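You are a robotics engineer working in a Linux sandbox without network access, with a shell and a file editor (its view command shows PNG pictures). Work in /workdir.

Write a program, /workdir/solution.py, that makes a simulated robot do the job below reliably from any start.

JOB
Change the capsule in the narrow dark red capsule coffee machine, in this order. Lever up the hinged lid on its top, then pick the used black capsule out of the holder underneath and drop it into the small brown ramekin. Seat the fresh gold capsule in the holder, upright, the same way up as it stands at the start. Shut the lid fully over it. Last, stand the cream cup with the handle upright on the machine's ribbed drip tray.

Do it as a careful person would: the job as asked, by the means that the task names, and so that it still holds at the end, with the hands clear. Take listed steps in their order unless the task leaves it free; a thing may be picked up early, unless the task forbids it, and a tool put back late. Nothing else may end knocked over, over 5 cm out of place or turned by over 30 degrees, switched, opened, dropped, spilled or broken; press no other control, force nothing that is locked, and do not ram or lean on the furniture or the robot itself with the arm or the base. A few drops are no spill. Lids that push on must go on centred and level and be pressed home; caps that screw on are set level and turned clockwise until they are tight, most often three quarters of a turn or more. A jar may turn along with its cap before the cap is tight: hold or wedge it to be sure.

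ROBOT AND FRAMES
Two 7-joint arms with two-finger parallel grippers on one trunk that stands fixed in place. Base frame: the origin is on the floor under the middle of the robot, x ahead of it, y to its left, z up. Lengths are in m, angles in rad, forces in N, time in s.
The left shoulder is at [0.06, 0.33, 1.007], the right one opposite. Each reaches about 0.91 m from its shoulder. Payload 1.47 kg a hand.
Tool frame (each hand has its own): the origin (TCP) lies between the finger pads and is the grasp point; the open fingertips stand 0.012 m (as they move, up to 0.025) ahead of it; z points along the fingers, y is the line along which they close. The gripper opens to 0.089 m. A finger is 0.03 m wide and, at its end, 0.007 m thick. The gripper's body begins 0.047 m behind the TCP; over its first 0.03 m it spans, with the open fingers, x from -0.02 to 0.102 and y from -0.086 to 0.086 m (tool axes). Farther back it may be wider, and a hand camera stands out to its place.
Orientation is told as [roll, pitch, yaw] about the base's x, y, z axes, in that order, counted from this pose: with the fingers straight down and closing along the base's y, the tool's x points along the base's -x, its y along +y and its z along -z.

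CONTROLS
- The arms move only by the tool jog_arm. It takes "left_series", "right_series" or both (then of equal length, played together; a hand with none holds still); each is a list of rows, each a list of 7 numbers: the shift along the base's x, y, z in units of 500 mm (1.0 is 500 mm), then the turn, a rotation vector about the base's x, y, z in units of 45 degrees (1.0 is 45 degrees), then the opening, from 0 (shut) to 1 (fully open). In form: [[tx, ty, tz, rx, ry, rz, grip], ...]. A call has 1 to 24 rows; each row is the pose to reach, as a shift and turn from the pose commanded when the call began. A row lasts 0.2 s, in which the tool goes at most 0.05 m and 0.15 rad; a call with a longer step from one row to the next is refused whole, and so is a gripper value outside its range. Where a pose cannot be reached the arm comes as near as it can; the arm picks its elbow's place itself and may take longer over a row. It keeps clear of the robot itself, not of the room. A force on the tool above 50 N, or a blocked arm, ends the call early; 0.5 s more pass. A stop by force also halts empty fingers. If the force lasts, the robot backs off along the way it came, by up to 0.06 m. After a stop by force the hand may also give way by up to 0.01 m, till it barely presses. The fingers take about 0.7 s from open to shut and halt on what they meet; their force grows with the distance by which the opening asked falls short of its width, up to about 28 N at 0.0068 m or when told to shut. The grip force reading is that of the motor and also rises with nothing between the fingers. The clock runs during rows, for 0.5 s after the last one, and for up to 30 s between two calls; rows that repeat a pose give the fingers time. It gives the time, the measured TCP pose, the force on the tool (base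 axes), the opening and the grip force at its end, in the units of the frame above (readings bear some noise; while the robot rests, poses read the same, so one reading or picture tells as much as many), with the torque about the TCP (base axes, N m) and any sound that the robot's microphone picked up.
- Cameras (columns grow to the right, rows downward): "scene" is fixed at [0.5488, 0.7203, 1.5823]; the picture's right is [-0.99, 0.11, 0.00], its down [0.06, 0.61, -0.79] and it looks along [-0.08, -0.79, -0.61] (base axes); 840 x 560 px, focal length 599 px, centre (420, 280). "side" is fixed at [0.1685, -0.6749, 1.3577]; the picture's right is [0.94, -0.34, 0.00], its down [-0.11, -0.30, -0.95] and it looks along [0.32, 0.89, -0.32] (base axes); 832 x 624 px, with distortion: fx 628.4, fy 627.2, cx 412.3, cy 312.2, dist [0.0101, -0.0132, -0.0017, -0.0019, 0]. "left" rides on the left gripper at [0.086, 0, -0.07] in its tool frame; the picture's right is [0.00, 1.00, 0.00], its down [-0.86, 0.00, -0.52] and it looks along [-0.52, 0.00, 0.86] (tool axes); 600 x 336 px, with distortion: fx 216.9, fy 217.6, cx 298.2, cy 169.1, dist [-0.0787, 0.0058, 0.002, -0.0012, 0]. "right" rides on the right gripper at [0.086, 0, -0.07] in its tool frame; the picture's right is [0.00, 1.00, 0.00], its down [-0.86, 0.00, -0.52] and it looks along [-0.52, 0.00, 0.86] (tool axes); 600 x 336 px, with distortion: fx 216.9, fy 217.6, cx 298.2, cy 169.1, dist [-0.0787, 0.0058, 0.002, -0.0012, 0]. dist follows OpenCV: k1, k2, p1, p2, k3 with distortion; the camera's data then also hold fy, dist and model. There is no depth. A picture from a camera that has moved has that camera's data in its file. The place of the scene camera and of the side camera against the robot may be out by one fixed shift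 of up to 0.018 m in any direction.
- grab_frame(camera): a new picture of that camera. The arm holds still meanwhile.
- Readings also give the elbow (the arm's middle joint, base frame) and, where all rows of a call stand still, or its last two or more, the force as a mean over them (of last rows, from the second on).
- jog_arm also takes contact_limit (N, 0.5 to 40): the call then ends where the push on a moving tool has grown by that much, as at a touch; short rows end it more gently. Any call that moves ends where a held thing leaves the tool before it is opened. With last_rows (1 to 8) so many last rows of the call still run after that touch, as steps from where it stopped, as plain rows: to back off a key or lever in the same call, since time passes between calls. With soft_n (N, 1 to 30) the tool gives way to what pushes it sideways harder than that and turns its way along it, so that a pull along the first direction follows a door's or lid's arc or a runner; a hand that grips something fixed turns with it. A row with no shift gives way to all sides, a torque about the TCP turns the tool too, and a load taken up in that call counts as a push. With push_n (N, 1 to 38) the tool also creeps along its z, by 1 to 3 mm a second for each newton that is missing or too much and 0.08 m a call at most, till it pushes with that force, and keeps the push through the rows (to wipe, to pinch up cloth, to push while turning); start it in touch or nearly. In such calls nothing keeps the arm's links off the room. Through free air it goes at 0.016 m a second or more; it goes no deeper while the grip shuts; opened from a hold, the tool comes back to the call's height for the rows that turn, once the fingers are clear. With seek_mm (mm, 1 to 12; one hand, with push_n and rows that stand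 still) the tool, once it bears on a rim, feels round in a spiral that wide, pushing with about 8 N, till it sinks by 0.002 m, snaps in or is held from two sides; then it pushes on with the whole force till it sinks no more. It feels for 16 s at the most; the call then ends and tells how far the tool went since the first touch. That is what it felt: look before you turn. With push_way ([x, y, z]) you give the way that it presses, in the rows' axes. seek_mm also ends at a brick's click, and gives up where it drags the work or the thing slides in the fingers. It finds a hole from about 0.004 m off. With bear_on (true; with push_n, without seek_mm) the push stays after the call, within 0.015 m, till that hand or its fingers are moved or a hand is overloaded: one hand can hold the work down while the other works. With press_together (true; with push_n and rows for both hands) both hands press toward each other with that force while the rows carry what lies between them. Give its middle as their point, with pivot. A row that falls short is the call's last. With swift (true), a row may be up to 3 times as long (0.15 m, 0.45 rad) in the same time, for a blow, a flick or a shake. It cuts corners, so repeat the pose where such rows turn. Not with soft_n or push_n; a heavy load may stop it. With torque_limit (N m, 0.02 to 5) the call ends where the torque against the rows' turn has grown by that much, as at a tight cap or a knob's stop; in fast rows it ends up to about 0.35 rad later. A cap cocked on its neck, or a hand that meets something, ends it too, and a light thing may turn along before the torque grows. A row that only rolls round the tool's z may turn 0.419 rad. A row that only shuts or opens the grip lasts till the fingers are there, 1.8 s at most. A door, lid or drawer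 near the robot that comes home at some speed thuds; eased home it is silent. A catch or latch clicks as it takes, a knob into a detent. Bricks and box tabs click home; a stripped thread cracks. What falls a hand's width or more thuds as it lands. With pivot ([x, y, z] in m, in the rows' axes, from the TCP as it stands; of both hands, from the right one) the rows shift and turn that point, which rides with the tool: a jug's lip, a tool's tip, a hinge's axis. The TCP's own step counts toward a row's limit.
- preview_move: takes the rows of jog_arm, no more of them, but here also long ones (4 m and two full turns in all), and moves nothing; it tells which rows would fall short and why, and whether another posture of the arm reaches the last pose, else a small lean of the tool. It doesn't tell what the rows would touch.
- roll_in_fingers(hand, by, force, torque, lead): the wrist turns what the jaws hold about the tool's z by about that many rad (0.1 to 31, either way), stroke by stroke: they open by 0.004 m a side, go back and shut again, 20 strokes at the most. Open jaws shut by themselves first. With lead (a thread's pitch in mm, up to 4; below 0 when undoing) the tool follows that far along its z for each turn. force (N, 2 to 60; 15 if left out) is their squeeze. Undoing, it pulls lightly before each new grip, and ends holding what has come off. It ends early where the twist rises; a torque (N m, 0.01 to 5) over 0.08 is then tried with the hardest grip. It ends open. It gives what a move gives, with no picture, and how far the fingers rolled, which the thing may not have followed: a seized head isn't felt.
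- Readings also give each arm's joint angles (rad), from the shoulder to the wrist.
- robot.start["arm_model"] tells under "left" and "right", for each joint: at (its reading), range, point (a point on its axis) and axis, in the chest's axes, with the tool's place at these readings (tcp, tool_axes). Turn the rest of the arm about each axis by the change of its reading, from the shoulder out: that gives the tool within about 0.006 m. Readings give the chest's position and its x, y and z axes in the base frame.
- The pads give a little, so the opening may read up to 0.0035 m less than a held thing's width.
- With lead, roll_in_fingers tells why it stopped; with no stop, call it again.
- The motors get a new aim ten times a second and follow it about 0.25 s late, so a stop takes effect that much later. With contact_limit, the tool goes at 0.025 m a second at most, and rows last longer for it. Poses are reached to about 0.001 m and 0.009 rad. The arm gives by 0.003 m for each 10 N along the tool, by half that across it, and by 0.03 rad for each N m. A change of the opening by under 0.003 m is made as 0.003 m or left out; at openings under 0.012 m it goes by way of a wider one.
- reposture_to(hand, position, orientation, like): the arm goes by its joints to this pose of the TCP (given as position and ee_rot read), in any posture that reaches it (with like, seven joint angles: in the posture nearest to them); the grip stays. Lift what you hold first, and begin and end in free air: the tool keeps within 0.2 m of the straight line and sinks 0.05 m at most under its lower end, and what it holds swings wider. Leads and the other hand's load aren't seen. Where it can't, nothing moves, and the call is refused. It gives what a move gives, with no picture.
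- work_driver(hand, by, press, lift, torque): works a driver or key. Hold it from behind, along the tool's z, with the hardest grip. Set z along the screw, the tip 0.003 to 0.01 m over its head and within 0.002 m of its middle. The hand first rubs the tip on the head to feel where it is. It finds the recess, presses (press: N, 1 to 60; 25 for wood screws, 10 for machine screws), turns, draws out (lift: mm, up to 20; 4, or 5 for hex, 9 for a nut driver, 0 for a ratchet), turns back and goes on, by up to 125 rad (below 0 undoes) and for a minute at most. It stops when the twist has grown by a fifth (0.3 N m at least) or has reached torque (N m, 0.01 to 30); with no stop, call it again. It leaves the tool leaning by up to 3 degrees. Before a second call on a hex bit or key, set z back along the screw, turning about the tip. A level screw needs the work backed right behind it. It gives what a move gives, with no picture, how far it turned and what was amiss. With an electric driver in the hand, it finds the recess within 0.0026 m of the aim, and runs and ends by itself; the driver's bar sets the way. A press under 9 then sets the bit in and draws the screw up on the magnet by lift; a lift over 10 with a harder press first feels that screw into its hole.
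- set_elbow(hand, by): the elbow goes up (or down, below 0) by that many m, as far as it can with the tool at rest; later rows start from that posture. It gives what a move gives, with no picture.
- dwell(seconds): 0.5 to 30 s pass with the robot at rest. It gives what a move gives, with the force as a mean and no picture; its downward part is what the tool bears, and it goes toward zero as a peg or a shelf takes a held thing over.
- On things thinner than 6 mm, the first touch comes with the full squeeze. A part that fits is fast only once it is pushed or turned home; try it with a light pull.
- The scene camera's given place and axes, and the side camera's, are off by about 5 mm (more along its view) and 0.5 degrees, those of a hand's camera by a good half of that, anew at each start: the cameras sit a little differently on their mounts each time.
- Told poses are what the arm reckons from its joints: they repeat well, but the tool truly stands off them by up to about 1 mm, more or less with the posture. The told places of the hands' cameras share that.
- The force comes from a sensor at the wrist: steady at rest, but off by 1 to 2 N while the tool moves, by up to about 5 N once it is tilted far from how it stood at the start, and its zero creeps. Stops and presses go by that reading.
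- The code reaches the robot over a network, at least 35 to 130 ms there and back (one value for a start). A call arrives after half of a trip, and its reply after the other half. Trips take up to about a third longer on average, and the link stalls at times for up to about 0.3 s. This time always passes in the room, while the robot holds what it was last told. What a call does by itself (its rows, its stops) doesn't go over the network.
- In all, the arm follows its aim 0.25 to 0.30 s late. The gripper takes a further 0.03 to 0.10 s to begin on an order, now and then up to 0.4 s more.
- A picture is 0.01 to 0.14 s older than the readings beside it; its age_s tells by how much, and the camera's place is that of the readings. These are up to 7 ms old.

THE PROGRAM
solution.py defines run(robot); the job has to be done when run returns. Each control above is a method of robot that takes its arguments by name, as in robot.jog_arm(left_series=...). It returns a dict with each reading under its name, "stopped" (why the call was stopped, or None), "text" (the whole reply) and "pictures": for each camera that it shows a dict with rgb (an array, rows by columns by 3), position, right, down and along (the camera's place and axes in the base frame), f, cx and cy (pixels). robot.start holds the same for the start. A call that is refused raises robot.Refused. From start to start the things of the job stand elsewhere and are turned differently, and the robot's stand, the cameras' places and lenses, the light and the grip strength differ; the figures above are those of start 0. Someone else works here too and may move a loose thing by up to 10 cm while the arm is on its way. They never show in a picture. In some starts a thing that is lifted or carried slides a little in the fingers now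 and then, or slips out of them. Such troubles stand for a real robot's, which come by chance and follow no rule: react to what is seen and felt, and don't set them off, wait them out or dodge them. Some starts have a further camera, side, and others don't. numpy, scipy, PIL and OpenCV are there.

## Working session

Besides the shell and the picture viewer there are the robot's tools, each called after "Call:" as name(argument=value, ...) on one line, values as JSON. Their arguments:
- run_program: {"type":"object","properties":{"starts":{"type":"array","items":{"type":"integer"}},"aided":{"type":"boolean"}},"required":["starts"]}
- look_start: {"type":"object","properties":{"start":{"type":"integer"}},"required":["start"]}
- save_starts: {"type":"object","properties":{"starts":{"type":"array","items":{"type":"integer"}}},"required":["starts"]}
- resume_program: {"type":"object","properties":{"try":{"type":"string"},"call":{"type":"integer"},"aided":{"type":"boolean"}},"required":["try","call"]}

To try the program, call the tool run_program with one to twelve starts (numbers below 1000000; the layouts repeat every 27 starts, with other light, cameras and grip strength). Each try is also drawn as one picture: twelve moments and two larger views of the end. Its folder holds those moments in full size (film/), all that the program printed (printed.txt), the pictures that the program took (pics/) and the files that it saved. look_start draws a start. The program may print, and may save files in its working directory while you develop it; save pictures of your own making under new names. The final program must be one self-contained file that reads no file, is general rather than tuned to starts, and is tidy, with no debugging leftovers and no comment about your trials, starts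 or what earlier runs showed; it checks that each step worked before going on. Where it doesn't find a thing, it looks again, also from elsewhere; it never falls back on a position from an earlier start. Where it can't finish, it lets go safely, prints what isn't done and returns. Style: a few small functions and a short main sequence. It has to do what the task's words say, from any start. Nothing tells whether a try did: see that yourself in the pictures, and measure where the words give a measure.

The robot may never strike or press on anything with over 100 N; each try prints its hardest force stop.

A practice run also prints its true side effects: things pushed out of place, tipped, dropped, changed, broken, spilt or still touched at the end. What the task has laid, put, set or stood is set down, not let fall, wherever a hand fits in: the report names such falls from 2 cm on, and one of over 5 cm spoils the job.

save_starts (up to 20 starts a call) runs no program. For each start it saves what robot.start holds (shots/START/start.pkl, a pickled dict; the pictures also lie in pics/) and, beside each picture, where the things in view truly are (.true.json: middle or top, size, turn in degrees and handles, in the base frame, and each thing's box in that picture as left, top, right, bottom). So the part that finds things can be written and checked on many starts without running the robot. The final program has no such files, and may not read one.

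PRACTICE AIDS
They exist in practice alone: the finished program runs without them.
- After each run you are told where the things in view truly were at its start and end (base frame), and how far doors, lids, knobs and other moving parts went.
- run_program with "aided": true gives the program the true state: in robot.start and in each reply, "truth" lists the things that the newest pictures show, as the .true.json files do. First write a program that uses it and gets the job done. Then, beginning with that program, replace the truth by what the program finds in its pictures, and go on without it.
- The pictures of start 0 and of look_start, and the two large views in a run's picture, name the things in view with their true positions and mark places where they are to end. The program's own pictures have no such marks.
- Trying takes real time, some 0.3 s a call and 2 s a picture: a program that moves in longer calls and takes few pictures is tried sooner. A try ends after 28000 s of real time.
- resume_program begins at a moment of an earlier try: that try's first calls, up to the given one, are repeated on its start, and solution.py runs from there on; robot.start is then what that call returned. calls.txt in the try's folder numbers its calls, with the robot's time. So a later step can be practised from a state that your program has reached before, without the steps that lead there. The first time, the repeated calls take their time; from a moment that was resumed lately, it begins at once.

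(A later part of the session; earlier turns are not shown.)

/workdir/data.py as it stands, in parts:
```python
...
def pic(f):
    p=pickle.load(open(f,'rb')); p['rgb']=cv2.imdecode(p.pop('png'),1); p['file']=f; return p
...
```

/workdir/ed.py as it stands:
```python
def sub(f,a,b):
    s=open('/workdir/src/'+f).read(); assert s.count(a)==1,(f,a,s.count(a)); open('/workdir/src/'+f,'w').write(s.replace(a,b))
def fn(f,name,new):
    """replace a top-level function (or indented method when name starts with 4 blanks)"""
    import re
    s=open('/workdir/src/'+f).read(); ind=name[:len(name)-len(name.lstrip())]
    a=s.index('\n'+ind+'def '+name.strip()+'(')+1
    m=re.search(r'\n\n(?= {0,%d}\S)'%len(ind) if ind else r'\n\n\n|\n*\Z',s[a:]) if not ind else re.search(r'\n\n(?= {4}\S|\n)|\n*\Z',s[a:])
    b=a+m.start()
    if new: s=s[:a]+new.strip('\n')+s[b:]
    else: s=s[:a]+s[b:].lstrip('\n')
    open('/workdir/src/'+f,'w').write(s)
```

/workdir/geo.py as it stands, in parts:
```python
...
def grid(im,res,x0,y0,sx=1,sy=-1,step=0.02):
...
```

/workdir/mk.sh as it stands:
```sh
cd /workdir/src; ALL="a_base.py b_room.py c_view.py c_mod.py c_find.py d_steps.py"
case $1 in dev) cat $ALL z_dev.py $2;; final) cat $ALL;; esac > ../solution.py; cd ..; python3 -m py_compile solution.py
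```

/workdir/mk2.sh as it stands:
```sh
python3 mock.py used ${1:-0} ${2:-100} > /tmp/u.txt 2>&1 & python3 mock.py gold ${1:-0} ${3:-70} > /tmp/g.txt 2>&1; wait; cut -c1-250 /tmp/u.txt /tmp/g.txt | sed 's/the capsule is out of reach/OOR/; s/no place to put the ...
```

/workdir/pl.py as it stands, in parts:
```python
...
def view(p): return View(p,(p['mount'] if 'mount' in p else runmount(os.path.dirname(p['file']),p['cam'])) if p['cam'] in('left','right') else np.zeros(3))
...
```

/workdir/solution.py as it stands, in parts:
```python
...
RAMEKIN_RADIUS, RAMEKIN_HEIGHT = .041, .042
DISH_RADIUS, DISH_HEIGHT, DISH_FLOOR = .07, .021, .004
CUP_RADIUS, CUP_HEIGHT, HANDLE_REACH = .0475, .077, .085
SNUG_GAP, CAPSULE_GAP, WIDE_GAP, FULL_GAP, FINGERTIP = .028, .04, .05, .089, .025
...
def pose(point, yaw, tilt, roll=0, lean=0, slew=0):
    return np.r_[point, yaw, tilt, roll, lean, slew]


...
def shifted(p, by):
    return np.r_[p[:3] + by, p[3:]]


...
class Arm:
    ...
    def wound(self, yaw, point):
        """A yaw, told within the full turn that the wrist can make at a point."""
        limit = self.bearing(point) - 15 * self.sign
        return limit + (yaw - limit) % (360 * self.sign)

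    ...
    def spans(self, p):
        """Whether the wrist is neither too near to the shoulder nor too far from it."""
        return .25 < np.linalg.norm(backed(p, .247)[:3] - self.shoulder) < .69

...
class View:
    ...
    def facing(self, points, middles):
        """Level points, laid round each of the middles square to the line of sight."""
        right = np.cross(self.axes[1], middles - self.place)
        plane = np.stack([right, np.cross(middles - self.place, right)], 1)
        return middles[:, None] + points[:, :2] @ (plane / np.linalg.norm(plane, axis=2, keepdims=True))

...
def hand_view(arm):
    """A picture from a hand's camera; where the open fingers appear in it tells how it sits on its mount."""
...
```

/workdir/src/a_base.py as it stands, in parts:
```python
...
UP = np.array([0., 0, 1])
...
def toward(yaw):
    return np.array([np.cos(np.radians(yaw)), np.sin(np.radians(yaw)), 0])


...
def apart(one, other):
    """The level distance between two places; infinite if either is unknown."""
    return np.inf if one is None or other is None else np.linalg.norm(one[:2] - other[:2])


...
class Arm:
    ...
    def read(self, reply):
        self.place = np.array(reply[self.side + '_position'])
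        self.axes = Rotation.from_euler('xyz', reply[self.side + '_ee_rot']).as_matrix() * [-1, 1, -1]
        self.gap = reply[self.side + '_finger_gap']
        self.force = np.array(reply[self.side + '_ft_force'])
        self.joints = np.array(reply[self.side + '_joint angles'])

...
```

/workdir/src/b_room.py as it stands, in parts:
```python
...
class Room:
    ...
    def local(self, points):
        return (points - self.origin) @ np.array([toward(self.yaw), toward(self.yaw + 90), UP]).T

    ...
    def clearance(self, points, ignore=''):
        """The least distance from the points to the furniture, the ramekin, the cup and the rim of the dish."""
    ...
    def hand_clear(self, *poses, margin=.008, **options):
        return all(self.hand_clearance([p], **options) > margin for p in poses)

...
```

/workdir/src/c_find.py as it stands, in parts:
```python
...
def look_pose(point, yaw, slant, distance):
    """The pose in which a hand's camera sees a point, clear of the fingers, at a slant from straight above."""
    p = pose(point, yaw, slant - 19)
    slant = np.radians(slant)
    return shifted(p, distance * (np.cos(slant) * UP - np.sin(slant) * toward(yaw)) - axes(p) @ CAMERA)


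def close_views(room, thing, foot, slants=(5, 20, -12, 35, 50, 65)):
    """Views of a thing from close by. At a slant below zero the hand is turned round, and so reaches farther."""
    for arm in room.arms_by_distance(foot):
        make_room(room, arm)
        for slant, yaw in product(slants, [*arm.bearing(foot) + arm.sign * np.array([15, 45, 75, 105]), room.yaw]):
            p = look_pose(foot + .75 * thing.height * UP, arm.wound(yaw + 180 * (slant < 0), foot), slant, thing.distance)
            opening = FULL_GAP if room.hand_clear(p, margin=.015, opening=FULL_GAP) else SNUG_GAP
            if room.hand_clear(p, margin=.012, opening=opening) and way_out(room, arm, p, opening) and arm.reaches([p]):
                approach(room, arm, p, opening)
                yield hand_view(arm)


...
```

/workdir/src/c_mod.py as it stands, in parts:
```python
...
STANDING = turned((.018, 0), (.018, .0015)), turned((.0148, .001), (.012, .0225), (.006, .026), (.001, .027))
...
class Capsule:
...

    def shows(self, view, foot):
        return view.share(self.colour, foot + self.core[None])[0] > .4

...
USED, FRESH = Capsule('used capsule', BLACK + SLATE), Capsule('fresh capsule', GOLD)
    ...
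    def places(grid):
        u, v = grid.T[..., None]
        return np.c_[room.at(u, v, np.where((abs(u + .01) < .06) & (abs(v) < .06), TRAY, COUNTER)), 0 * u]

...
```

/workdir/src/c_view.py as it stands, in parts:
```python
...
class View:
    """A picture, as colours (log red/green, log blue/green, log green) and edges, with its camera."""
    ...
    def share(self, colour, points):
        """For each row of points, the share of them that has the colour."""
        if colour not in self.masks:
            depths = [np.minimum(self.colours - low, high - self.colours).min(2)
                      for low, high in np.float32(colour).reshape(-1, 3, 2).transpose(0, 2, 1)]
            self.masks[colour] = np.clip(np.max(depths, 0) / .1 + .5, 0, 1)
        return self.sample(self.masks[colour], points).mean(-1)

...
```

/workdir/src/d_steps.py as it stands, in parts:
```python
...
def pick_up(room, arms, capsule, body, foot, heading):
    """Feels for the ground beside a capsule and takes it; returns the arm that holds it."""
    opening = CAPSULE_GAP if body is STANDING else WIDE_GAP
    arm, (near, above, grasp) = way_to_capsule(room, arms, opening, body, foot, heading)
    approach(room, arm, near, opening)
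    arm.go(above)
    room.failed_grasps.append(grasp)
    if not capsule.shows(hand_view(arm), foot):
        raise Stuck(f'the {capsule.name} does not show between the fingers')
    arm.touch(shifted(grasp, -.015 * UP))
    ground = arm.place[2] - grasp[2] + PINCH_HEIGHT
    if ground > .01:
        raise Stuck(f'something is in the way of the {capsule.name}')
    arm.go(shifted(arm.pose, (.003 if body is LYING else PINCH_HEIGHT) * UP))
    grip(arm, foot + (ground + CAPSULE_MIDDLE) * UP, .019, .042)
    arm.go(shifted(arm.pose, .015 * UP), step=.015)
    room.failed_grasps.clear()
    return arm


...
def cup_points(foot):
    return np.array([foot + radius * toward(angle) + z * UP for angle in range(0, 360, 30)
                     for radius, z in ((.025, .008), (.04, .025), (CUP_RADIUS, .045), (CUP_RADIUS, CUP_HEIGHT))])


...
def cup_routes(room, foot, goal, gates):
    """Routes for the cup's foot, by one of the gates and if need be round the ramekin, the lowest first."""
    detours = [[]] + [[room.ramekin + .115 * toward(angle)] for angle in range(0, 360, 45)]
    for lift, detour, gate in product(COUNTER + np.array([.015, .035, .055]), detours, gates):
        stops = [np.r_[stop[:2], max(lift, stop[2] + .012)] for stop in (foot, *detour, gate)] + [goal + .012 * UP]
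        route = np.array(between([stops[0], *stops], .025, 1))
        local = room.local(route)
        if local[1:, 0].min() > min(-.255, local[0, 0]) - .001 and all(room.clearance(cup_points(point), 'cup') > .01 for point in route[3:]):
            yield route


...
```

View /workdir/runs/022_start104/film.png

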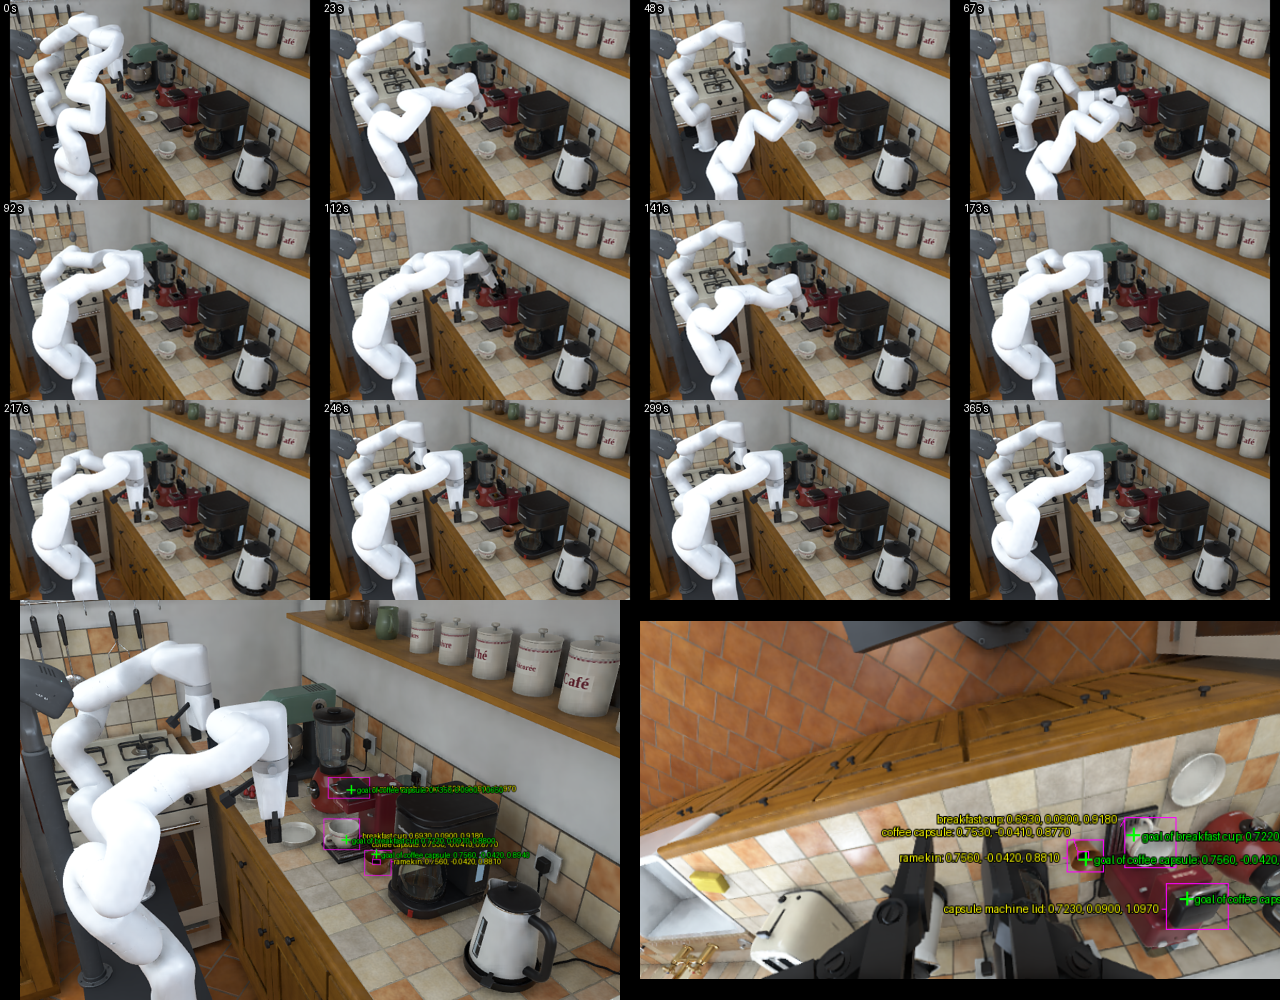

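```bash
cd /workdir && cat pl.py tr.py | head -60; cat > t_s.py <<'E'
import os,glob,re; os.environ['SRC']='a_base.py b_room.py c_view.py c_mod.py'
exec(''.join(open('/workdir/src/'+f).read() for f in os.environ['SRC'].split()))
from data import pic
np.set_printoptions(precision=2,suppress=True,linewidth=200)
for f in sorted(glob.glob('runs/0[12]*/p*_pick_up_*.pkl')):
    p=pic(f)
    if 'tcp' not in p: continue
    v=View(p,p['mount']); T=p['T']; k=min((k for k in('used','gold') if k in T),key=lambda k:np.linalg.norm(T[k]['centre']-p['tcp'][:3])); t=T[k]
    foot=np.r_[t['centre'][:2],t['foot_top_z'][0]]; e=toward(p['tcp'][3]); c=FRESH if k=='gold' else USED
    sh=lambda foot:[v.share(c.colour,(foot+c.core-d*UP)[None])[0] for d in(0,.01)]
    print(f[5:22],k,t['tilt'],round(p['tcp'][4]),round(apart(foot,p['tcp'])*1000),np.array(sh(foot)),np.array([min(sh(foot+d*e)) for d in(-.03,-.02,-.005,.005,.02,.03)]))
E
python3 t_s.py
```

```text
import sys,os,time
src=''.join(open('/workdir/src/'+f).read() for f in os.environ.get('SRC','a_base.py b_room.py c_view.py c_mod.py').split())
exec(compile(src,'src','exec'),globals())
from data import *; from mont import *; from tr import things; from lst import truth
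np.set_printoptions(precision=2,suppress=True,linewidth=200)
CAM=np.array([[0,1,0],[-.855,0,-.519],[-.519,0,.855]])
def toolview(p): return View(dict(p,position=np.array([.086,0,-.07]),right=CAM[0],down=CAM[1],along=CAM[2]))
def mount(ps):
    V=[toolview(p) for p in ps]
    return best(lambda g:sum(v.edge(FINGERS-(g@CAM)[:,None,None]) for v in V)/len(V),np.zeros(3),[.006]*3,[.001]*3,4)
def draw(p,v,S,z=3,box=None,flip=True,col=(0,255,0),im=None):
    if im is None: im=cv2.resize((255*(p['rgb']/255)**.7).astype(np.uint8),None,fx=z,fy=z,interpolation=cv2.INTER_CUBIC)
    px=(v.pixels(S)+.5)*z-.5
    if px.ndim==3: px=px.mean(1)
    for q in px: cv2.circle(im,tuple(int(round(c)) for c in q),1,col,-1)
    return im
def crop(im,v,c,z,w,h,flip=True):
    x,y=((v.pixels(np.array(c))+.5)*z).astype(int); im=cv2.copyMakeBorder(im,2000,2000,2000,2000,0)[2000+y-h//2:2000+y+h//2,2000+x-w//2:2000+x+w//2]
    return im[::-1,::-1].copy() if flip else im.copy()
import functools
@functools.lru_cache(None)
def runmount(run,cam):
    f=run+f'/mount_{cam}.npy'
    if not os.path.exists(f): np.save(f,_runmount(run,cam))
    return np.load(f)
def _runmount(run,cam):
    s=int(run.split('start')[1]); ps=[]
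    for f in sorted(glob.glob(run+f'/p*_{cam}.pkl')):
        p=pic(f)
        if any(k in f for k in('p02','p03','machine','holder','seated','_open')): ps.append(p)
    import json
    ps.append(dict(ps[0],rgb=cv2.imread(run+f'/pics/000_{cam}.png')[:,:,::-1]))
    v=toolview(dict(ps[0],rgb=np.mean([p['rgb'] for p in ps],0)))
    return best(lambda g:v.edge(FINGERS-(g@CAM)[:,None,None]),np.zeros(3),[.006,.006,.01],[.001]*3,4)[0]
def view(p): return View(p,(p['mount'] if 'mount' in p else runmount(os.path.dirname(p['file']),p['cam'])) if p['cam'] in('left','right') else np.zeros(3))
def place(S,m):
    m=np.atleast_2d(m); c,s=np.cos(np.radians(m[:,2])),np.sin(np.radians(m[:,2])); sh=(-1,)+(1,)*(S.ndim-1); c=c.reshape(sh); s=s.reshape(sh)
    return np.stack([m[:,0].reshape(sh)+c*S[...,0]-s*S[...,1],m[:,1].reshape(sh)+s*S[...,0]+c*S[...,1],S[...,2]+0*c],-1)
def orthoavg(P,o,ex,ey,w,h,res):
    X,Y=np.meshgrid(np.arange(int(w/res))*res,np.arange(int(h/res))*res)
    G=np.array(o)+X[...,None]*np.array(ex)+Y[...,None]*np.array(ey); A=[]
    for p in P:
        v=view(p); A.append(cv2.remap(p['rgb'],v.pixels(place(G,things(p['T'])['machine'])[0]),None,cv2.INTER_CUBIC))
    return (255*(np.mean(A,0)/255)**.6).astype(np.uint8)

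def fakeroom(m):
    r=Room.__new__(Room); r.origin=np.r_[m[:2],0]; r.yaw=m[2]; r.ramekin=r.cup=None; return r
LAST=[0]; _best=best
def best(*a,**k):
    r=_best(*a,**k); LAST[0]=r[1]; return r
import numpy as np,json,glob,pickle
from lst import truth
def toward(y): return np.array([np.cos(np.radians(y)),np.sin(np.radians(y)),0])
def things(T):
    o={}
    if 'capsule holder' in T:
        t=T['capsule holder']; o['machine']=np.r_[t['top'][:2],t['yaw']+90]
    elif 'capsule machine lid' in T:
        t=T['capsule machine lid']; yaw=np.degrees(np.arctan2(t['axis'][1],t['axis'][0]))-90; o['machine']=np.r_[(np.array(t['pivot'])-.043*toward(yaw))[:2],yaw]
    if 'capsule machine lid' in T:
016_start0/p20_pi gold 0 30 2 [1.   0.86] [0.   0.   0.71 1.   0.69 0.25]
016_start12/p20_p gold 0 30 1 [1.   0.88] [0.   0.   0.74 1.   0.77 0.34]
016_start16/p22_p used 109 18 10 [0.9  0.26] [0.   0.   0.11 0.65 1.   1.  ]
016_start16/p31_p gold 0 30 59 [1. 1.] [0.29 0.77 1.   1.   0.74 0.49]
016_start16/p37_p gold 0 30 1 [1. 1.] [0.14 0.7  1.   1.   0.59 0.15]
016_start23/p19_p used 180 30 7 [1. 1.] [0.   0.07 0.78 1.   0.93 0.62]
016_start23/p26_p used 180 30 8 [1. 1.] [0.   0.08 0.79 1.   0.92 0.64]
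016_start23/p33_p used 180 30 7 [1. 1.] [0.   0.1  0.81 1.   0.8  0.48]
016_start23/p42_p gold 0 30 2 [1.   0.83] [0.   0.   0.69 1.   0.73 0.32]
016_start5/p20_pi gold 0 30 1 [1. 1.] [0.   0.1  0.83 1.   0.65 0.19]
016_start8/p21_pi gold 0 30 1 [1. 1.] [0.   0.04 0.81 1.   0.64 0.18]
017_start5/p11_pi gold 108 18 11 [1.   0.73] [0.   0.   0.37 0.96 1.   1.  ]
017_start5/p18_pi gold 0 30 1 [1. 1.] [0.11 0.72 1.   0.97 0.52 0.09]
017_start5/p25_pi gold 109 18 1 [1. 1.] [0.02 0.   0.86 1.   1.   0.89]
017_start5/p32_pi gold 109 18 10 [0.35 0.22] [0.09 0.04 0.13 0.28 0.6  0.99]
017_start5/p39_pi gold 0 30 1 [1. 1.] [0.1  0.62 1.   0.98 0.59 0.13]
018_start1/p19_pi used 108 20 5 [0.75 0.15] [0.   0.   0.   0.33 1.   1.  ]
018_start1/p33_pi gold 0 30 1 [1. 1.] [0.   0.1  0.82 0.99 0.61 0.19]
018_start1/p40_pi gold 109 20 5 [0.96 0.28] [0.   0.   0.12 0.68 1.   1.  ]
018_start1/p47_pi gold 0 30 2 [1. 1.] [0.12 0.68 1.   0.98 0.54 0.13]
018_start2/p20_pi used 109 20 4 [0.97 0.29] [0.   0.   0.13 0.68 1.   1.  ]
018_start2/p30_pi gold 0 30 1 [1. 1.] [0.   0.05 0.79 1.   0.63 0.2 ]
018_start2/p37_pi gold 108 20 10 [1.  0.5] [0.   0.   0.2  0.78 1.   0.8 ]
018_start3/p101_p gold 0 30 2 [1. 1.] [0.14 0.71 1.   0.94 0.48 0.11]
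018_start3/p19_pi used 180 30 2 [1. 1.] [0.   0.15 0.87 1.   0.84 0.52]
018_start3/p28_pi used 180 45 9 [1. 1.] [0.   0.24 0.83 0.98 0.5  0.41]
018_start3/p38_pi gold 0 30 1 [1. 1.] [0.   0.13 0.84 1.   0.66 0.21]
018_start3/p45_pi gold 108 20 4 [0.85 0.21] [0.   0.   0.07 0.56 1.   1.  ]
018_start3/p52_pi gold 108 20 5 [0.92 0.3 ] [0.   0.   0.11 0.67 1.   1.  ]
018_start3/p59_pi gold 0 30 2 [1. 1.] [0.14 0.7  1.   0.98 0.53 0.11]
018_start3/p66_pi gold 0 30 2 [1. 1.] [0.15 0.71 1.   0.98 0.53 0.12]
018_start3/p73_pi gold 0 30 2 [1. 1.] [0.14 0.72 1.   0.96 0.53 0.13]
018_start3/p80_pi gold 109 20 9 [1. 1.] [0.   0.   0.79 1.   1.   1.  ]
018_start3/p87_pi gold 108 20 10 [1.  0.7] [0.   0.01 0.55 0.88 0.74 0.48]
018_start3/p94_pi gold 108 20 5 [1.  0.7] [0.   0.   0.32 0.87 1.   1.  ]
018_start4/p23_pi used 109 20 7 [0.86 0.22] [0.   0.   0.03 0.52 1.   1.  ]
018_start4/p31_pi used 109 20 7 [0.83 0.2 ] [0.   0.   0.   0.43 1.   1.  ]
018_start4/p39_pi used 109 20 7 [0.83 0.19] [0.   0.   0.   0.44 1.   1.  ]
018_start4/p47_pi used 109 20 6 [0.83 0.2 ] [0.   0.   0.01 0.49 1.   1.  ]
018_start4/p55_pi used 109 20 6 [0.81 0.18] [0.   0.   0.   0.39 1.   1.  ]
018_start4/p63_pi used 109 20 7 [0.85 0.21] [0.   0.   0.01 0.52 1.   1.  ]
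018_start4/p71_pi used 109 20 6 [0.85 0.21] [0.   0.   0.01 0.5  1.   1.  ]
018_start4/p79_pi used 109 20 7 [0.84 0.21] [0.   0.   0.01 0.48 1.   1.  ]
018_start6/p19_pi used 108 20 3 [0.91 0.52] [0.   0.   0.29 0.72 1.   1.  ]
018_start6/p29_pi gold 0 30 48 [0.98 1.  ] [0.25 0.77 1.   0.97 0.67 0.31]
018_start6/p36_pi gold 0 30 1 [1. 1.] [0.13 0.72 1.   0.99 0.61 0.17]
018_start6/p43_pi gold 109 20 6 [0.84 0.22] [0.   0.   0.01 0.52 1.   0.97]
018_start6/p50_pi gold 109 20 6 [0.8  0.18] [0.   0.   0.   0.43 1.   1.  ]
018_start6/p57_pi gold 109 20 7 [0.8  0.17] [0.   0.   0.   0.39 1.   1.  ]
018_start6/p64_pi gold 109 20 9 [0.98 0.66] [0.   0.   0.45 0.87 1.   0.98]
018_start6/p71_pi gold 109 20 7 [0.86 0.23] [0.   0.   0.03 0.54 1.   0.91]
018_start6/p78_pi gold 109 20 3 [0.82 0.2 ] [0.   0.   0.05 0.51 1.   1.  ]
018_start6/p85_pi gold 109 0 4 [0.91 0.5 ] [0.   0.   0.2  0.84 1.   0.94]
018_start6/p92_pi gold 109 20 4 [0.95 0.32] [0.   0.   0.13 0.7  1.   1.  ]
018_start9/p19_pi used 108 20 4 [0.82 0.19] [0.   0.   0.02 0.49 0.99 0.99]
018_start9/p29_pi gold 0 30 1 [1.   0.99] [0.   0.07 0.79 0.98 0.65 0.25]
019_start16/p19_p used 108 35 11 [0.61 0.  ] [0.   0.   0.   0.07 0.75 1.  ]
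019_start16/p27_p used 109 20 4 [0.9  0.37] [0.   0.   0.12 0.73 1.   1.  ]
019_start16/p37_p gold 0 30 2 [1. 1.] [0.   0.13 0.82 0.99 0.57 0.19]
019_start2/p105_p gold 108 35 1 [1.   0.64] [0.   0.   0.24 0.77 1.   1.  ]
019_start2/p112_p gold 108 35 0 [0.99 0.55] [0.   0.   0.2  0.72 1.   1.  ]
019_start2/p119_p gold 108 35 1 [1.   0.63] [0.   0.   0.23 0.76 1.   1.  ]
019_start2/p126_p gold 108 35 1 [1.   0.64] [0.   0.   0.23 0.76 1.   1.  ]
019_start2/p133_p gold 108 35 1 [1.   0.64] [0.   0.   0.23 0.76 1.   1.  ]
019_start2/p140_p gold 108 35 1 [1.   0.66] [0.   0.   0.27 0.79 1.   1.  ]
019_start2/p19_pi used 180 30 2 [0.24 0.1 ] [0.   0.   0.   0.15 0.04 0.02]
019_start2/p27_pi used 180 30 2 [0.19 0.11] [0.   0.   0.   0.09 0.   0.01]
019_start2/p35_pi used 180 30 2 [0.27 0.05] [0.   0.   0.   0.13 0.02 0.04]
019_start2/p43_pi used 180 30 2 [0.22 0.13] [0.   0.   0.03 0.11 0.   0.02]
019_start2/p51_pi used 180 30 2 [0.26 0.08] [0.   0.   0.   0.15 0.   0.06]
019_start2/p59_pi used 180 30 2 [0.27 0.09] [0.   0.   0.   0.14 0.   0.05]
019_start2/p67_pi used 180 30 2 [1. 1.] [0.   0.21 1.   1.   0.95 0.75]
019_start2/p77_pi gold 0 30 1 [1.   0.86] [0.   0.   0.73 1.   0.71 0.3 ]
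019_start2/p84_pi gold 108 35 1 [1.   0.63] [0.   0.   0.23 0.77 1.   1.  ]
019_start2/p91_pi gold 108 35 1 [1.   0.64] [0.   0.   0.23 0.76 1.   1.  ]
019_start2/p98_pi gold 108 35 1 [1.   0.66] [0.   0.   0.25 0.77 1.   1.  ]
019_start3/p19_pi used 109 35 2 [0.86 0.18] [0.   0.   0.04 0.42 0.97 0.98]
019_start3/p27_pi used 109 35 2 [0.91 0.19] [0.   0.   0.08 0.45 0.99 1.  ]
019_start3/p35_pi used 109 35 2 [0.85 0.17] [0.   0.   0.05 0.41 0.97 0.96]
019_start3/p43_pi used 109 35 1 [0.9  0.17] [0.   0.   0.06 0.43 0.98 0.95]
019_start3/p51_pi used 109 35 2 [0.78 0.14] [0.   0.   0.   0.3  0.95 0.92]
019_start3/p59_pi used 109 35 1 [0.77 0.14] [0.   0.   0.   0.3  0.96 0.92]
019_start3/p67_pi used 109 35 2 [0.8  0.16] [0.   0.   0.03 0.35 0.96 0.93]
019_start3/p75_pi used 109 35 2 [0.78 0.15] [0.   0.   0.   0.32 0.96 0.93]
019_start3/p83_pi used 109 35 2 [0.83 0.17] [0.   0.   0.03 0.37 0.97 0.95]
019_start4/p25_pi gold 0 30 1 [1.   0.93] [0.   0.02 0.77 1.   0.64 0.24]
019_start4/p32_pi gold 108 0 11 [0.2  0.03] [0.85 0.52 0.04 0.11 0.33 0.01]
019_start4/p39_pi gold 108 0 11 [0.2  0.04] [0.87 0.5  0.04 0.1  0.41 0.  ]
019_start4/p58_pi gold 108 0 10 [0.21 0.01] [0.85 0.5  0.04 0.11 0.41 0.  ]
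019_start4/p65_pi gold 108 0 11 [0.13 0.01] [0.87 0.56 0.03 0.06 0.42 0.  ]
019_start4/p72_pi gold 108 0 11 [0.18 0.04] [0.87 0.5  0.06 0.11 0.45 0.01]
019_start4/p79_pi gold 108 0 11 [0.12 0.01] [0.8  0.52 0.02 0.04 0.38 0.  ]
019_start4/p86_pi gold 108 0 11 [0.18 0.04] [0.88 0.52 0.07 0.12 0.43 0.  ]
019_start5/p21_pi gold 0 30 0 [1. 1.] [0.   0.08 0.79 1.   0.66 0.22]
019_start5/p28_pi gold 0 30 1 [1. 1.] [0.   0.22 0.99 1.   0.68 0.25]
019_start6/p19_pi used 109 20 5 [0.96 0.53] [0.   0.   0.28 0.83 1.   1.  ]
019_start6/p29_pi gold 0 30 1 [1.   0.93] [0.   0.01 0.76 1.   0.66 0.25]
020_start16/p19_p used 108 50 30 [1.   0.86] [0.1  0.46 0.78 0.94 1.   1.  ]
020_start16/p27_p used 108 50 22 [0.71 0.48] [0.28 0.38 0.53 0.41 0.63 0.75]
020_start16/p35_p used 108 50 23 [0.74 0.46] [0.23 0.33 0.5  0.39 0.62 0.79]
020_start16/p43_p used 108 50 22 [0.71 0.47] [0.28 0.32 0.52 0.33 0.57 0.76]
020_start16/p51_p used 108 50 31 [1.   0.82] [0.07 0.39 0.69 0.91 1.   1.  ]
020_start16/p59_p used 108 50 31 [1.   0.77] [0.12 0.31 0.68 0.86 1.   1.  ]
020_start16/p67_p used 108 50 23 [0.73 0.48] [0.3  0.36 0.51 0.35 0.61 0.78]
020_start16/p75_p used 108 50 23 [0.75 0.52] [0.36 0.42 0.57 0.43 0.65 0.8 ]
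020_start16/p83_p used 108 50 22 [0.74 0.49] [0.26 0.35 0.49 0.39 0.61 0.79]
020_start2/p19_pi used 109 35 2 [1.   0.26] [0.   0.   0.14 0.66 1.   1.  ]
020_start2/p29_pi gold 0 30 1 [1.   0.87] [0.   0.   0.73 1.   0.69 0.29]
020_start2/p36_pi gold 108 35 3 [0.75 0.09] [0.   0.   0.   0.23 0.98 0.98]
020_start2/p43_pi gold 0 30 1 [1. 1.] [0.18 0.75 1.   1.   0.65 0.22]
020_start3/p19_pi used 0 30 3 [1. 1.] [0.19 0.77 1.   0.99 0.45 0.08]
020_start3/p29_pi gold 0 30 1 [1. 1.] [0.   0.12 0.79 1.   0.64 0.24]
020_start3/p36_pi gold 109 20 16 [1. 1.] [0.  0.  0.8 1.  1.  1. ]
020_start3/p43_pi gold 109 35 2 [1.   0.24] [0.   0.   0.12 0.61 1.   1.  ]
020_start3/p50_pi gold 0 30 2 [1. 1.] [0.15 0.67 1.   0.98 0.58 0.17]
020_start4/p25_pi gold 0 30 1 [1. 1.] [0.   0.09 0.8  1.   0.64 0.22]
020_start4/p32_pi gold 108 35 2 [0.77 0.12] [0.   0.   0.   0.23 1.   1.  ]
020_start4/p39_pi gold 0 30 2 [1. 1.] [0.17 0.72 1.   1.   0.6  0.17]
020_start6/p19_pi used 108 35 1 [1.   0.67] [0.   0.   0.26 0.8  1.   1.  ]
020_start6/p29_pi gold 0 30 1 [1.   0.86] [0.   0.   0.72 1.   0.68 0.28]
020_start6/p36_pi gold 0 10 2 [0.23 0.21] [0.32 0.9  0.11 0.05 0.28 0.  ]
020_start6/p43_pi gold 0 30 1 [1. 1.] [0.15 0.72 1.   1.   0.62 0.18]
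020_start7/p19_pi used 0 30 3 [1. 1.] [0.17 0.73 1.   0.95 0.49 0.12]
020_start7/p29_pi gold 0 30 2 [1.   0.93] [0.   0.03 0.76 1.   0.65 0.24]
021_start100/p21_ gold 0 30 2 [0.98 0.94] [0.   0.02 0.76 0.97 0.66 0.24]
021_start101/p21_ gold 0 30 2 [1.   0.99] [0.   0.09 0.8  1.   0.66 0.24]
021_start102/p21_ gold 0 30 2 [1.   0.87] [0.   0.   0.72 1.   0.65 0.24]
021_start103/p21_ gold 0 30 2 [1. 1.] [0.   0.12 0.82 1.   0.63 0.2 ]
021_start105/p22_ gold 0 30 1 [1.   0.98] [0.   0.06 0.77 1.   0.68 0.26]
021_start106/p25_ gold 0 30 56 [0.97 1.  ] [0.34 0.82 1.   0.94 0.64 0.42]
021_start106/p32_ gold 0 30 2 [1. 1.] [0.12 0.67 1.   1.   0.64 0.21]
021_start107/p21_ gold 0 30 2 [1. 1.] [0.   0.1  0.81 1.   0.63 0.19]
021_start108/p21_ gold 0 30 3 [1. 1.] [0.   0.18 0.87 1.   0.39 0.06]
022_start104/p21_ gold 0 30 33 [0.93 1.  ] [0.37 0.84 0.98 0.9  0.6  0.28]
022_start104/p28_ gold 0 30 3 [1. 1.] [0.19 0.76 1.   0.98 0.54 0.16]
022_start118/p21_ gold 0 30 47 [0.81 1.  ] [0.26 0.74 0.91 0.71 0.35 0.27]
022_start118/p28_ gold 0 30 3 [0.9 1. ] [0.1  0.56 0.98 0.86 0.45 0.17]
022_start119/p21_ gold 0 30 55 [1. 1.] [0.56 0.89 1.   0.99 0.67 0.49]
022_start119/p28_ gold 0 30 1 [1. 1.] [0.15 0.69 1.   0.99 0.65 0.25]
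022_start121/p21_ gold 0 30 3 [0.97 1.  ] [0.   0.07 0.79 0.98 0.59 0.18]
022_start122/p21_ gold 0 30 1 [1.   0.88] [0.   0.   0.73 1.   0.69 0.27]
022_start123/p21_ gold 0 30 32 [0.96 1.  ] [0.26 0.78 0.99 0.9  0.58 0.35]
022_start123/p28_ gold 0 30 2 [1. 1.] [0.18 0.72 1.   0.97 0.62 0.23]
022_start124/p21_ gold 0 30 2 [0.99 0.96] [0.   0.05 0.78 0.95 0.62 0.25]
022_start125/p21_ gold 0 30 2 [0.99 0.93] [0.   0.02 0.76 0.98 0.69 0.27]
022_start126/p21_ gold 0 30 2 [1.   0.92] [0.   0.02 0.76 1.   0.63 0.21]
```

```bash
cd /workdir && python3 - <<'E'
s=open('t_s.py').read()
s=s[:s.index("    sh=lambda")]+"""    if t['tilt']==0 and '019_start2' not in f and '020_start6/p36' not in f: R.append([v.share(c.colour,(foot+c.core+d*e+s*toward(p['tcp'][3]+90))[None])[0] for d,s in((-.03,0),(-.025,0),(-.003,0),(0,0),(.003,0),(0,.003),(.025,0),(.03,0))])
R=np.array(R); print(len(R)); print(np.percentile(R,[0,10,50,90,100],axis=0))
"""
open('t_s.py','w').write(s.replace("for f in sorted","R=[]\nfor f in sorted"))
E
python3 t_s.py
```

```text
58
[[0.01 0.22 0.86 0.81 0.75 0.86 0.18 0.06]
 [0.17 0.31 1.   0.98 0.97 0.97 0.27 0.12]
 [0.27 0.62 1.   1.   1.   1.   0.38 0.22]
 [0.95 1.   1.   1.   1.   1.   0.5  0.31]
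 [1.   1.   1.   1.   1.   1.   0.65 0.49]]
```

```bash
cd /workdir && python3 - <<'E'
from ed import *
sub('c_mod.py','''    def shows(self, view, foot):
        return view.share(self.colour, foot + self.core[None])[0] > .4''','''    def shows(self, view, foot, share=.4):
        return view.share(self.colour, foot + self.core[None])[0] > share''')
sub('d_steps.py',"if not capsule.shows(hand_view(arm), foot):","if not capsule.shows(hand_view(arm), foot, .6 if body is STANDING else .4):")
E
sh mk.sh final; wc solution.py; awk 'length>120{print FILENAME":"FNR": "length": "$0}' src/[a-d]*.py; python3 - <<'E'
import ast,re,collections
s=open('/workdir/solution.py').read(); t=ast.parse(s)
names=collections.Counter(re.findall(r'[A-Za-z_]\w*',s))
print('once:',[n.id for n in ast.walk(t) if isinstance(n,ast.Name) and isinstance(n.ctx,ast.Store) and names[n.id]==1],[n.name for n in ast.walk(t) if isinstance(n,(ast.FunctionDef,ast.ClassDef)) and names[n.name]==1],[n.attr for n in ast.walk(t) if isinstance(n,ast.Attribute) and isinstance(n.ctx,ast.Store) and names[n.attr]==1])
for f in ast.walk(t):
    if isinstance(f,ast.FunctionDef):
        st={n.id for n in ast.walk(f) if isinstance(n,ast.Name) and isinstance(n.ctx,ast.Store)}|{a.arg for a in f.args.args}
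        ld={n.id for n in ast.walk(f) if isinstance(n,ast.Name) and isinstance(n.ctx,ast.Load)}
        if st-ld-{'_','self'}: print(f.name,st-ld)
print([a.name for n in ast.walk(t) if isinstance(n,(ast.Import,ast.ImportFrom)) for a in n.names if names[a.asname or a.name]==1])
E
```

```text
 1196  6892 55787 solution.py
src/b_room.py:55: 121:                 ('ramekin', self.ramekin, RAMEKIN_RADIUS, RAMEKIN_HEIGHT), ('dish', self.dish, DISH_RADIUS, DISH_HEIGHT),
src/c_find.py:28: 122:             p = look_pose(foot + .75 * thing.height * UP, arm.wound(yaw + 180 * (slant < 0), foot), slant, thing.distance)
src/c_mod.py:63: 121:         within, around = (view.facing(points, places[:, :3] + self.height * UP) for points in (self.within, self.around))
src/c_mod.py:168: 130:         allowed = (abs(grid[:, 0] + .12) < .19) & np.all([np.linalg.norm(feet[:, :3] - miss, axis=1) > .04 for miss in misses], 0)
src/d_steps.py:216: 122:         if room.hand_clear(*way, opening=SNUG_GAP, margin=.005) and room.clearance(np.array(way)[:, :3] - .02 * UP) > .03:
src/d_steps.py:229: 126:         if room.hand_clear(down, opening=WIDE_GAP) and room.hand_clear(shifted(down, -.017 * UP), again) and arm.spans(again):
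src/d_steps.py:364: 123:     point = foot + .045 * toward(yaw + 90 * side) + (CUP_HEIGHT - .002) * UP - .01 * np.sin(np.radians(tilt)) * toward(yaw)
src/d_steps.py:374: 126:     return np.array([foot + reach * toward(handle) + z * UP for reach, z in ((.06, .025), (HANDLE_REACH, .045), (.08, .068))])
src/d_steps.py:384: 142:         if local[1:, 0].min() > min(-.255, local[0, 0]) - .001 and all(room.clearance(cup_points(point), 'cup') > .01 for point in route[3:]):
once: [] [] []
[]
```

```bash
cd /workdir && python3 - <<'E'
from ed import *
sub('b_room.py',"""                ('ramekin', self.ramekin, RAMEKIN_RADIUS, RAMEKIN_HEIGHT), ('dish', self.dish, DISH_RADIUS, DISH_HEIGHT),
""","""                ('ramekin', self.ramekin, RAMEKIN_RADIUS, RAMEKIN_HEIGHT),
                ('dish', self.dish, DISH_RADIUS, DISH_HEIGHT),
""")
sub('c_find.py',"""            p = look_pose(foot + .75 * thing.height * UP, arm.wound(yaw + 180 * (slant < 0), foot), slant, thing.distance)
""","""            p = look_pose(point, arm.wound(yaw + 180 * (slant < 0), foot), slant, thing.distance)
""")
sub('c_find.py',"""reaches farther.\"\"\"
""","""reaches farther.\"\"\"
    point = foot + .75 * thing.height * UP
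""")
sub('c_mod.py',"""        within, around = (view.facing(points, places[:, :3] + self.height * UP) for points in (self.within, self.around))
""","""        middles = places[:, :3] + self.height * UP
        within, around = view.facing(self.within, middles), view.facing(self.around, middles)
""")
sub('c_mod.py',"""        allowed = (abs(grid[:, 0] + .12) < .19) & np.all([np.linalg.norm(feet[:, :3] - miss, axis=1) > .04 for miss in misses], 0)
""","""        untried = np.all([np.linalg.norm(feet[:, :3] - miss, axis=1) > .04 for miss in misses], 0)
        allowed = untried & (abs(grid[:, 0] + .12) < .19)
""")
sub('d_steps.py',"""        if room.hand_clear(*way, opening=SNUG_GAP, margin=.005) and room.clearance(np.array(way)[:, :3] - .02 * UP) > .03:
""","""        carried = np.array(way)[:, :3] - .02 * UP
        if room.clearance(carried) > .03 and room.hand_clear(*way, opening=SNUG_GAP, margin=.005):
""")
sub('d_steps.py',"""        if room.hand_clear(down, opening=WIDE_GAP) and room.hand_clear(shifted(down, -.017 * UP), again) and arm.spans(again):
""","""        lowest = shifted(down, -.017 * UP)
        if arm.spans(again) and room.hand_clear(down, opening=WIDE_GAP) and room.hand_clear(lowest, again):
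""")
sub('d_steps.py',"""    point = foot + .045 * toward(yaw + 90 * side) + (CUP_HEIGHT - .002) * UP - .01 * np.sin(np.radians(tilt)) * toward(yaw)
    return pose(point, yaw, tilt, lean=-7 * side)
""","""    rim = foot + .045 * toward(yaw + 90 * side) + (CUP_HEIGHT - .002) * UP
    return pose(rim - .01 * np.sin(np.radians(tilt)) * toward(yaw), yaw, tilt, lean=-7 * side)
""")
sub('d_steps.py',"""    return np.array([foot + reach * toward(handle) + z * UP for reach, z in ((.06, .025), (HANDLE_REACH, .045), (.08, .068))])
""","""    return np.array([foot + reach * toward(handle) + z * UP
                     for reach, z in ((.06, .025), (HANDLE_REACH, .045), (.08, .068))])
""")
sub('d_steps.py',"""        local = room.local(route)
        if local[1:, 0].min() > min(-.255, local[0, 0]) - .001 and all(room.clearance(cup_points(point), 'cup') > .01 for point in route[3:]):
""","""        depths = room.local(route)[:, 0]
        over_counter = depths.min() > min(-.255, depths[0]) - .001
        if over_counter and all(room.clearance(cup_points(point), 'cup') > .01 for point in route[3:]):
""")
E
sh mk.sh final; awk 'length>120{print FILENAME":"FNR": "length": "$0}' solution.py; grep -n "^$" solution.py | wc -l; grep -nE "print|open\(|pickle|truth|start [0-9]|trial|debug" solution.py; grep -n -B3 "^# ------" solution.py | cut -c1-100 | head -50; sh mk2.sh 0 40 30; cp -r src old/src_ctx6b
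```

```text
246
1189:            print(f'{step.__name__}: {trouble}')
1204:    print('Not done: ' + ', '.join(step.__name__.replace('_', ' ') for step in steps) if steps else 'Done.')
28-    """A step cannot be done."""
29-
30-
31:# ---------------------------------------------------------------- poses and arms
--
178-        return self.gap
179-
180-
181:# ---------------------------------------------------------------- the room and the way through 
--
295-    arm.go(goal)
296-
297-
298:# ---------------------------------------------------------------- pictures
--
423-    return View(picture, arm.mount)
424-
425-
426:# ---------------------------------------------------------------- what the things look like
--
600-    return places(spot[None])[0, :3] if score > thing.level else None
601-
602-
603:# ---------------------------------------------------------------- looking for things
--
693-    return view
694-
695-
696:# ---------------------------------------------------------------- the lid
--
797-    return latched and room.lid == 0
798-
799-
800:# ---------------------------------------------------------------- the capsules
--
1054-    return False
1055-
1056-
1057:# ---------------------------------------------------------------- the cup
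--
1161-    return stands_on_tray(room)
1162-
1163-
1164:# ---------------------------------------------------------------- the job
4 OK L u-0.060 v0.103 h136 dish0.089 ram0.232 8 {'the fingers have missed': 3, 'INWAYe': 3, 'RAM': 1} {'finger-dish@let_go': 1, 'body-fixed3@approach<pick_up': 2, 'finge
23 OK L u-0.163 v-0.225 h307 dish0.376 ram0.207 4 {'OOR': 3} {'finger-cup@fingers<grip<pick_up': 1, 'finger-cup@pick_up': 2, 'finger-cup@drop_in_ramekin': 2}
34 FAIL L u-0.006 v0.083 h284 dish0.146 ram0.389 10 {'OOR': 10} {}
{'n': 40, 'ok': 39, 'hit': 2, 'picks': 40, 't': 2339, 'prev': 551}
4 OK L u-0.060 v0.103 h136 dish0.089 ram0.232 10 {'the fingers have missed': 3, 'INWAYe': 3, 'NOPLACE': 1} {'finger-dish@let_go': 1, 'body-fixed3@approach<pick_up<sea'
6 OK L u-0.290 v0.015 h119 dish0.206 ram0.092 2 {} {'finger-cup@approach<close_views<examine': 1}
23 OK L u-0.163 v-0.225 h307 dish0.376 ram0.207 6 {'OOR': 3} {'finger-cup@fingers<grip<pick_up': 1, 'finger-cup@pick_up': 2, 'finger-cup@set_down
{'n': 30, 'ok': 30, 'hit': 3, 'picks': 68, 't': 3497, 'prev': 787}
```

```bash
cd /workdir && python3 mock.py gold 6 7 v 2>&1 | cut -c1-170 | head -40
```

```text
    l withdraw<look_round [-0.402  0.011  1.311] [8. 0.] [ 0.9 -0.3 -0.1  1.3 -0.   2.2 -2.4]  0.0
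    l withdraw<look_round [-0.355  0.14   1.25 ] [8. 0.] [ 0.8 -0.5 -0.3  1.6 -0.2  2.  -2.5]  0.0
    r withdraw<look_round [-0.373 -0.214  1.311] [-8.  0.] [ 0.6 -0.   0.2  1.   0.   2.2 -2.4]  0.0
    r withdraw<look_round [-0.355 -0.42   1.25 ] [-8.  0.] [ 0.4 -0.5 -0.1  1.6 -0.1  2.  -2.6]  0.0
    l approach<look_into_holder<seat_fresh [-0.032 -0.     1.175] [15.  0.] [ 0.8  0.2 -0.5  1.5 -0.1  1.  -2.8]  0.0
    l approach<close_views<examine<fetch_f [-0.24   0.004  0.961] [ 0. 30.] [ 0.7  0.1 -0.3  2.   0.1  1.4 -3. ]  0.0
    l approach<close_views<examine<fetch_f [-0.282  0.013  0.974] [-13. -14.] [ 0.7 -0.4 -0.2  2.5 -0.2  0.9 -2.7]  0.0
  examine L [-0.289  0.016  0.86 ] 119
    l approach<pick_up<fetch_fresh_capsule [-0.283  0.006  0.973] [-13.  11.] [ 0.5 -0.   0.1  2.  -0.2  1.5 -0.4]  0.0
    l pick_up<fetch_fresh_capsule<seat_fre [-0.29   0.018  0.921] [120.  20.] [ 0.5 -0.   0.1  2.2 -0.2  1.3 -0.4]  0.0
    l touch<pick_up<fetch_fresh_capsule<se [-0.29   0.018  0.886] [120.  20.] [ 0.5  0.   0.1  2.2 -0.2  1.2 -0.4] touch ground 0.0
    l pick_up<fetch_fresh_capsule<seat_fre [-0.29   0.018  0.889] [120.  20.] [ 0.5  0.   0.1  2.2 -0.2  1.2 -0.4]  0.0
    l fingers<grip<pick_up<fetch_fresh_cap [-0.29   0.018  0.889] [120.  20.] [ 0.5  0.   0.1  2.2 -0.2  1.2 -0.4]  0.0
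    l pick_up<fetch_fresh_capsule<seat_fre [-0.29   0.018  0.904] [120.  20.] [ 0.5  0.   0.1  2.2 -0.2  1.3 -0.4]  0.0
    l set_down<fetch_fresh_capsule<seat_fr [-0.206 -0.242  0.954] [120.  20.] [ 1.   0.2 -0.2  2.1 -1.3  0.2  1.5]  0.0
    l set_down<fetch_fresh_capsule<seat_fr [-0.206 -0.242  0.893] [155. -47.] [ 1.   0.3 -0.2  2.1 -2.2  0.4  2.5]  0.0
    l touch<set_down<fetch_fresh_capsule<s [-0.206 -0.242  0.882] [155. -60.] [ 1.   0.3 -0.1  2.1 -2.3  0.4  2.6] touch ground 0.0
  released S [-0.191 -0.25   0.86 ] 155 [-0.41  0.22 -0.89]
    l fingers<release<set_down<fetch_fresh [-0.206 -0.242  0.882] [155. -60.] [ 1.   0.3 -0.1  2.1 -2.3  0.4  2.6]  0.0
    l set_down<fetch_fresh_capsule<seat_fr [-0.253 -0.22   0.922] [155. -60.] [ 1.   0.1 -0.1  2.3 -2.1  0.5  2.4]  0.0
    l set_down<fetch_fresh_capsule<seat_fr [-0.206 -0.242  1.014] [155. -60.] [ 0.8  0.5  0.   1.3 -0.   1.4  0.4]  0.0
    l withdraw<look_round [-0.206 -0.242  1.06 ] [155.   0.] [ 0.8  0.5  0.   1.1 -0.   1.5  0.4]  0.0
    l withdraw<look_round [-0.355  0.14   1.25 ] [155.   0.] [ 0.7 -0.5 -0.3  1.6 -0.2  2.  -2.5]  0.0
    l approach<look_into_holder<seat_fresh [-0.032 -0.     1.175] [15.  0.] [ 0.7  0.2 -0.4  1.5 -0.1  1.  -2.8]  0.0
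    l withdraw<make_room<close_views<exami [-0.15  -0.     1.175] [ 0. 30.] [ 0.8 -0.2 -0.3  1.9 -0.4  1.1 -2.5]  0.0
    l withdraw<make_room<close_views<exami [-0.355  0.14   1.25 ] [ 0. 30.] [ 0.8 -0.5 -0.3  1.6 -0.2  2.  -2.5]  0.0
    r approach<close_views<examine<fetch_f [-0.181 -0.299  0.961] [-15.   0.] [ 0.4  0.  -0.1  2.1  0.3  1.1 -1.7]  0.0
    r approach<close_views<examine<fetch_f [-0.183 -0.248  0.974] [-78. -14.] [ 0.5 -0.1  0.   2.1 -0.1  0.9 -2.8]  0.0
  examine S [-0.19  -0.249  0.86 ] 155
    r withdraw<make_room<way_to_capsule<pi [-0.183 -0.248  1.06 ] [12. 11.] [ 0.5 -0.1  0.   1.9 -0.1  1.1 -2.8]  0.0
    r withdraw<make_room<way_to_capsule<pi [-0.355 -0.42   1.25 ] [12. 11.] [ 0.4 -0.5 -0.1  1.6 -0.1  2.  -2.6]  0.0
    l approach<pick_up<fetch_fresh_capsule [-0.212 -0.247  0.971] [15.  0.] [ 1.   0.2 -0.1  1.9 -0.6  0.7 -2. ]  0.0
    l pick_up<fetch_fresh_capsule<seat_fre [-0.192 -0.249  0.921] [-5. 30.] [ 0.9  0.3 -0.1  1.9 -0.6  0.6 -1.9]  0.0
    l touch<pick_up<fetch_fresh_capsule<se [-0.192 -0.249  0.887] [-5. 30.] [ 0.9  0.4 -0.1  1.9 -0.7  0.6 -1.8] touch ground 0.0
    l pick_up<fetch_fresh_capsule<seat_fre [-0.193 -0.249  0.895] [-5. 30.] [ 0.9  0.4 -0.   1.9 -0.7  0.6 -1.9]  0.0
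    l fingers<grip<pick_up<fetch_fresh_cap [-0.192 -0.249  0.895] [-5. 30.] [ 0.9  0.4 -0.   1.9 -0.7  0.6 -1.9]  0.0
    l pick_up<fetch_fresh_capsule<seat_fre [-0.193 -0.249  0.91 ] [-5. 30.] [ 0.9  0.3 -0.   1.9 -0.6  0.6 -1.9]  0.0
    l lower_into_holder<seat_fresh_capsule [-0.097  0.     1.133] [-5. 30.] [ 0.5 -0.1 -0.1  1.8 -0.3  0.9 -2.6]  0.0
    l lower_into_holder<seat_fresh_capsule [-0.002  0.     1.133] [ 0. 30.] [ 0.4  0.2 -0.1  1.5 -0.2  0.9 -2.7]  0.0
    l lower_into_holder<seat_fresh_capsule [-0.002 -0.     1.125] [ 0. 30.] [ 0.4  0.2 -0.1  1.5 -0.2  0.9 -2.7]  0.0
```

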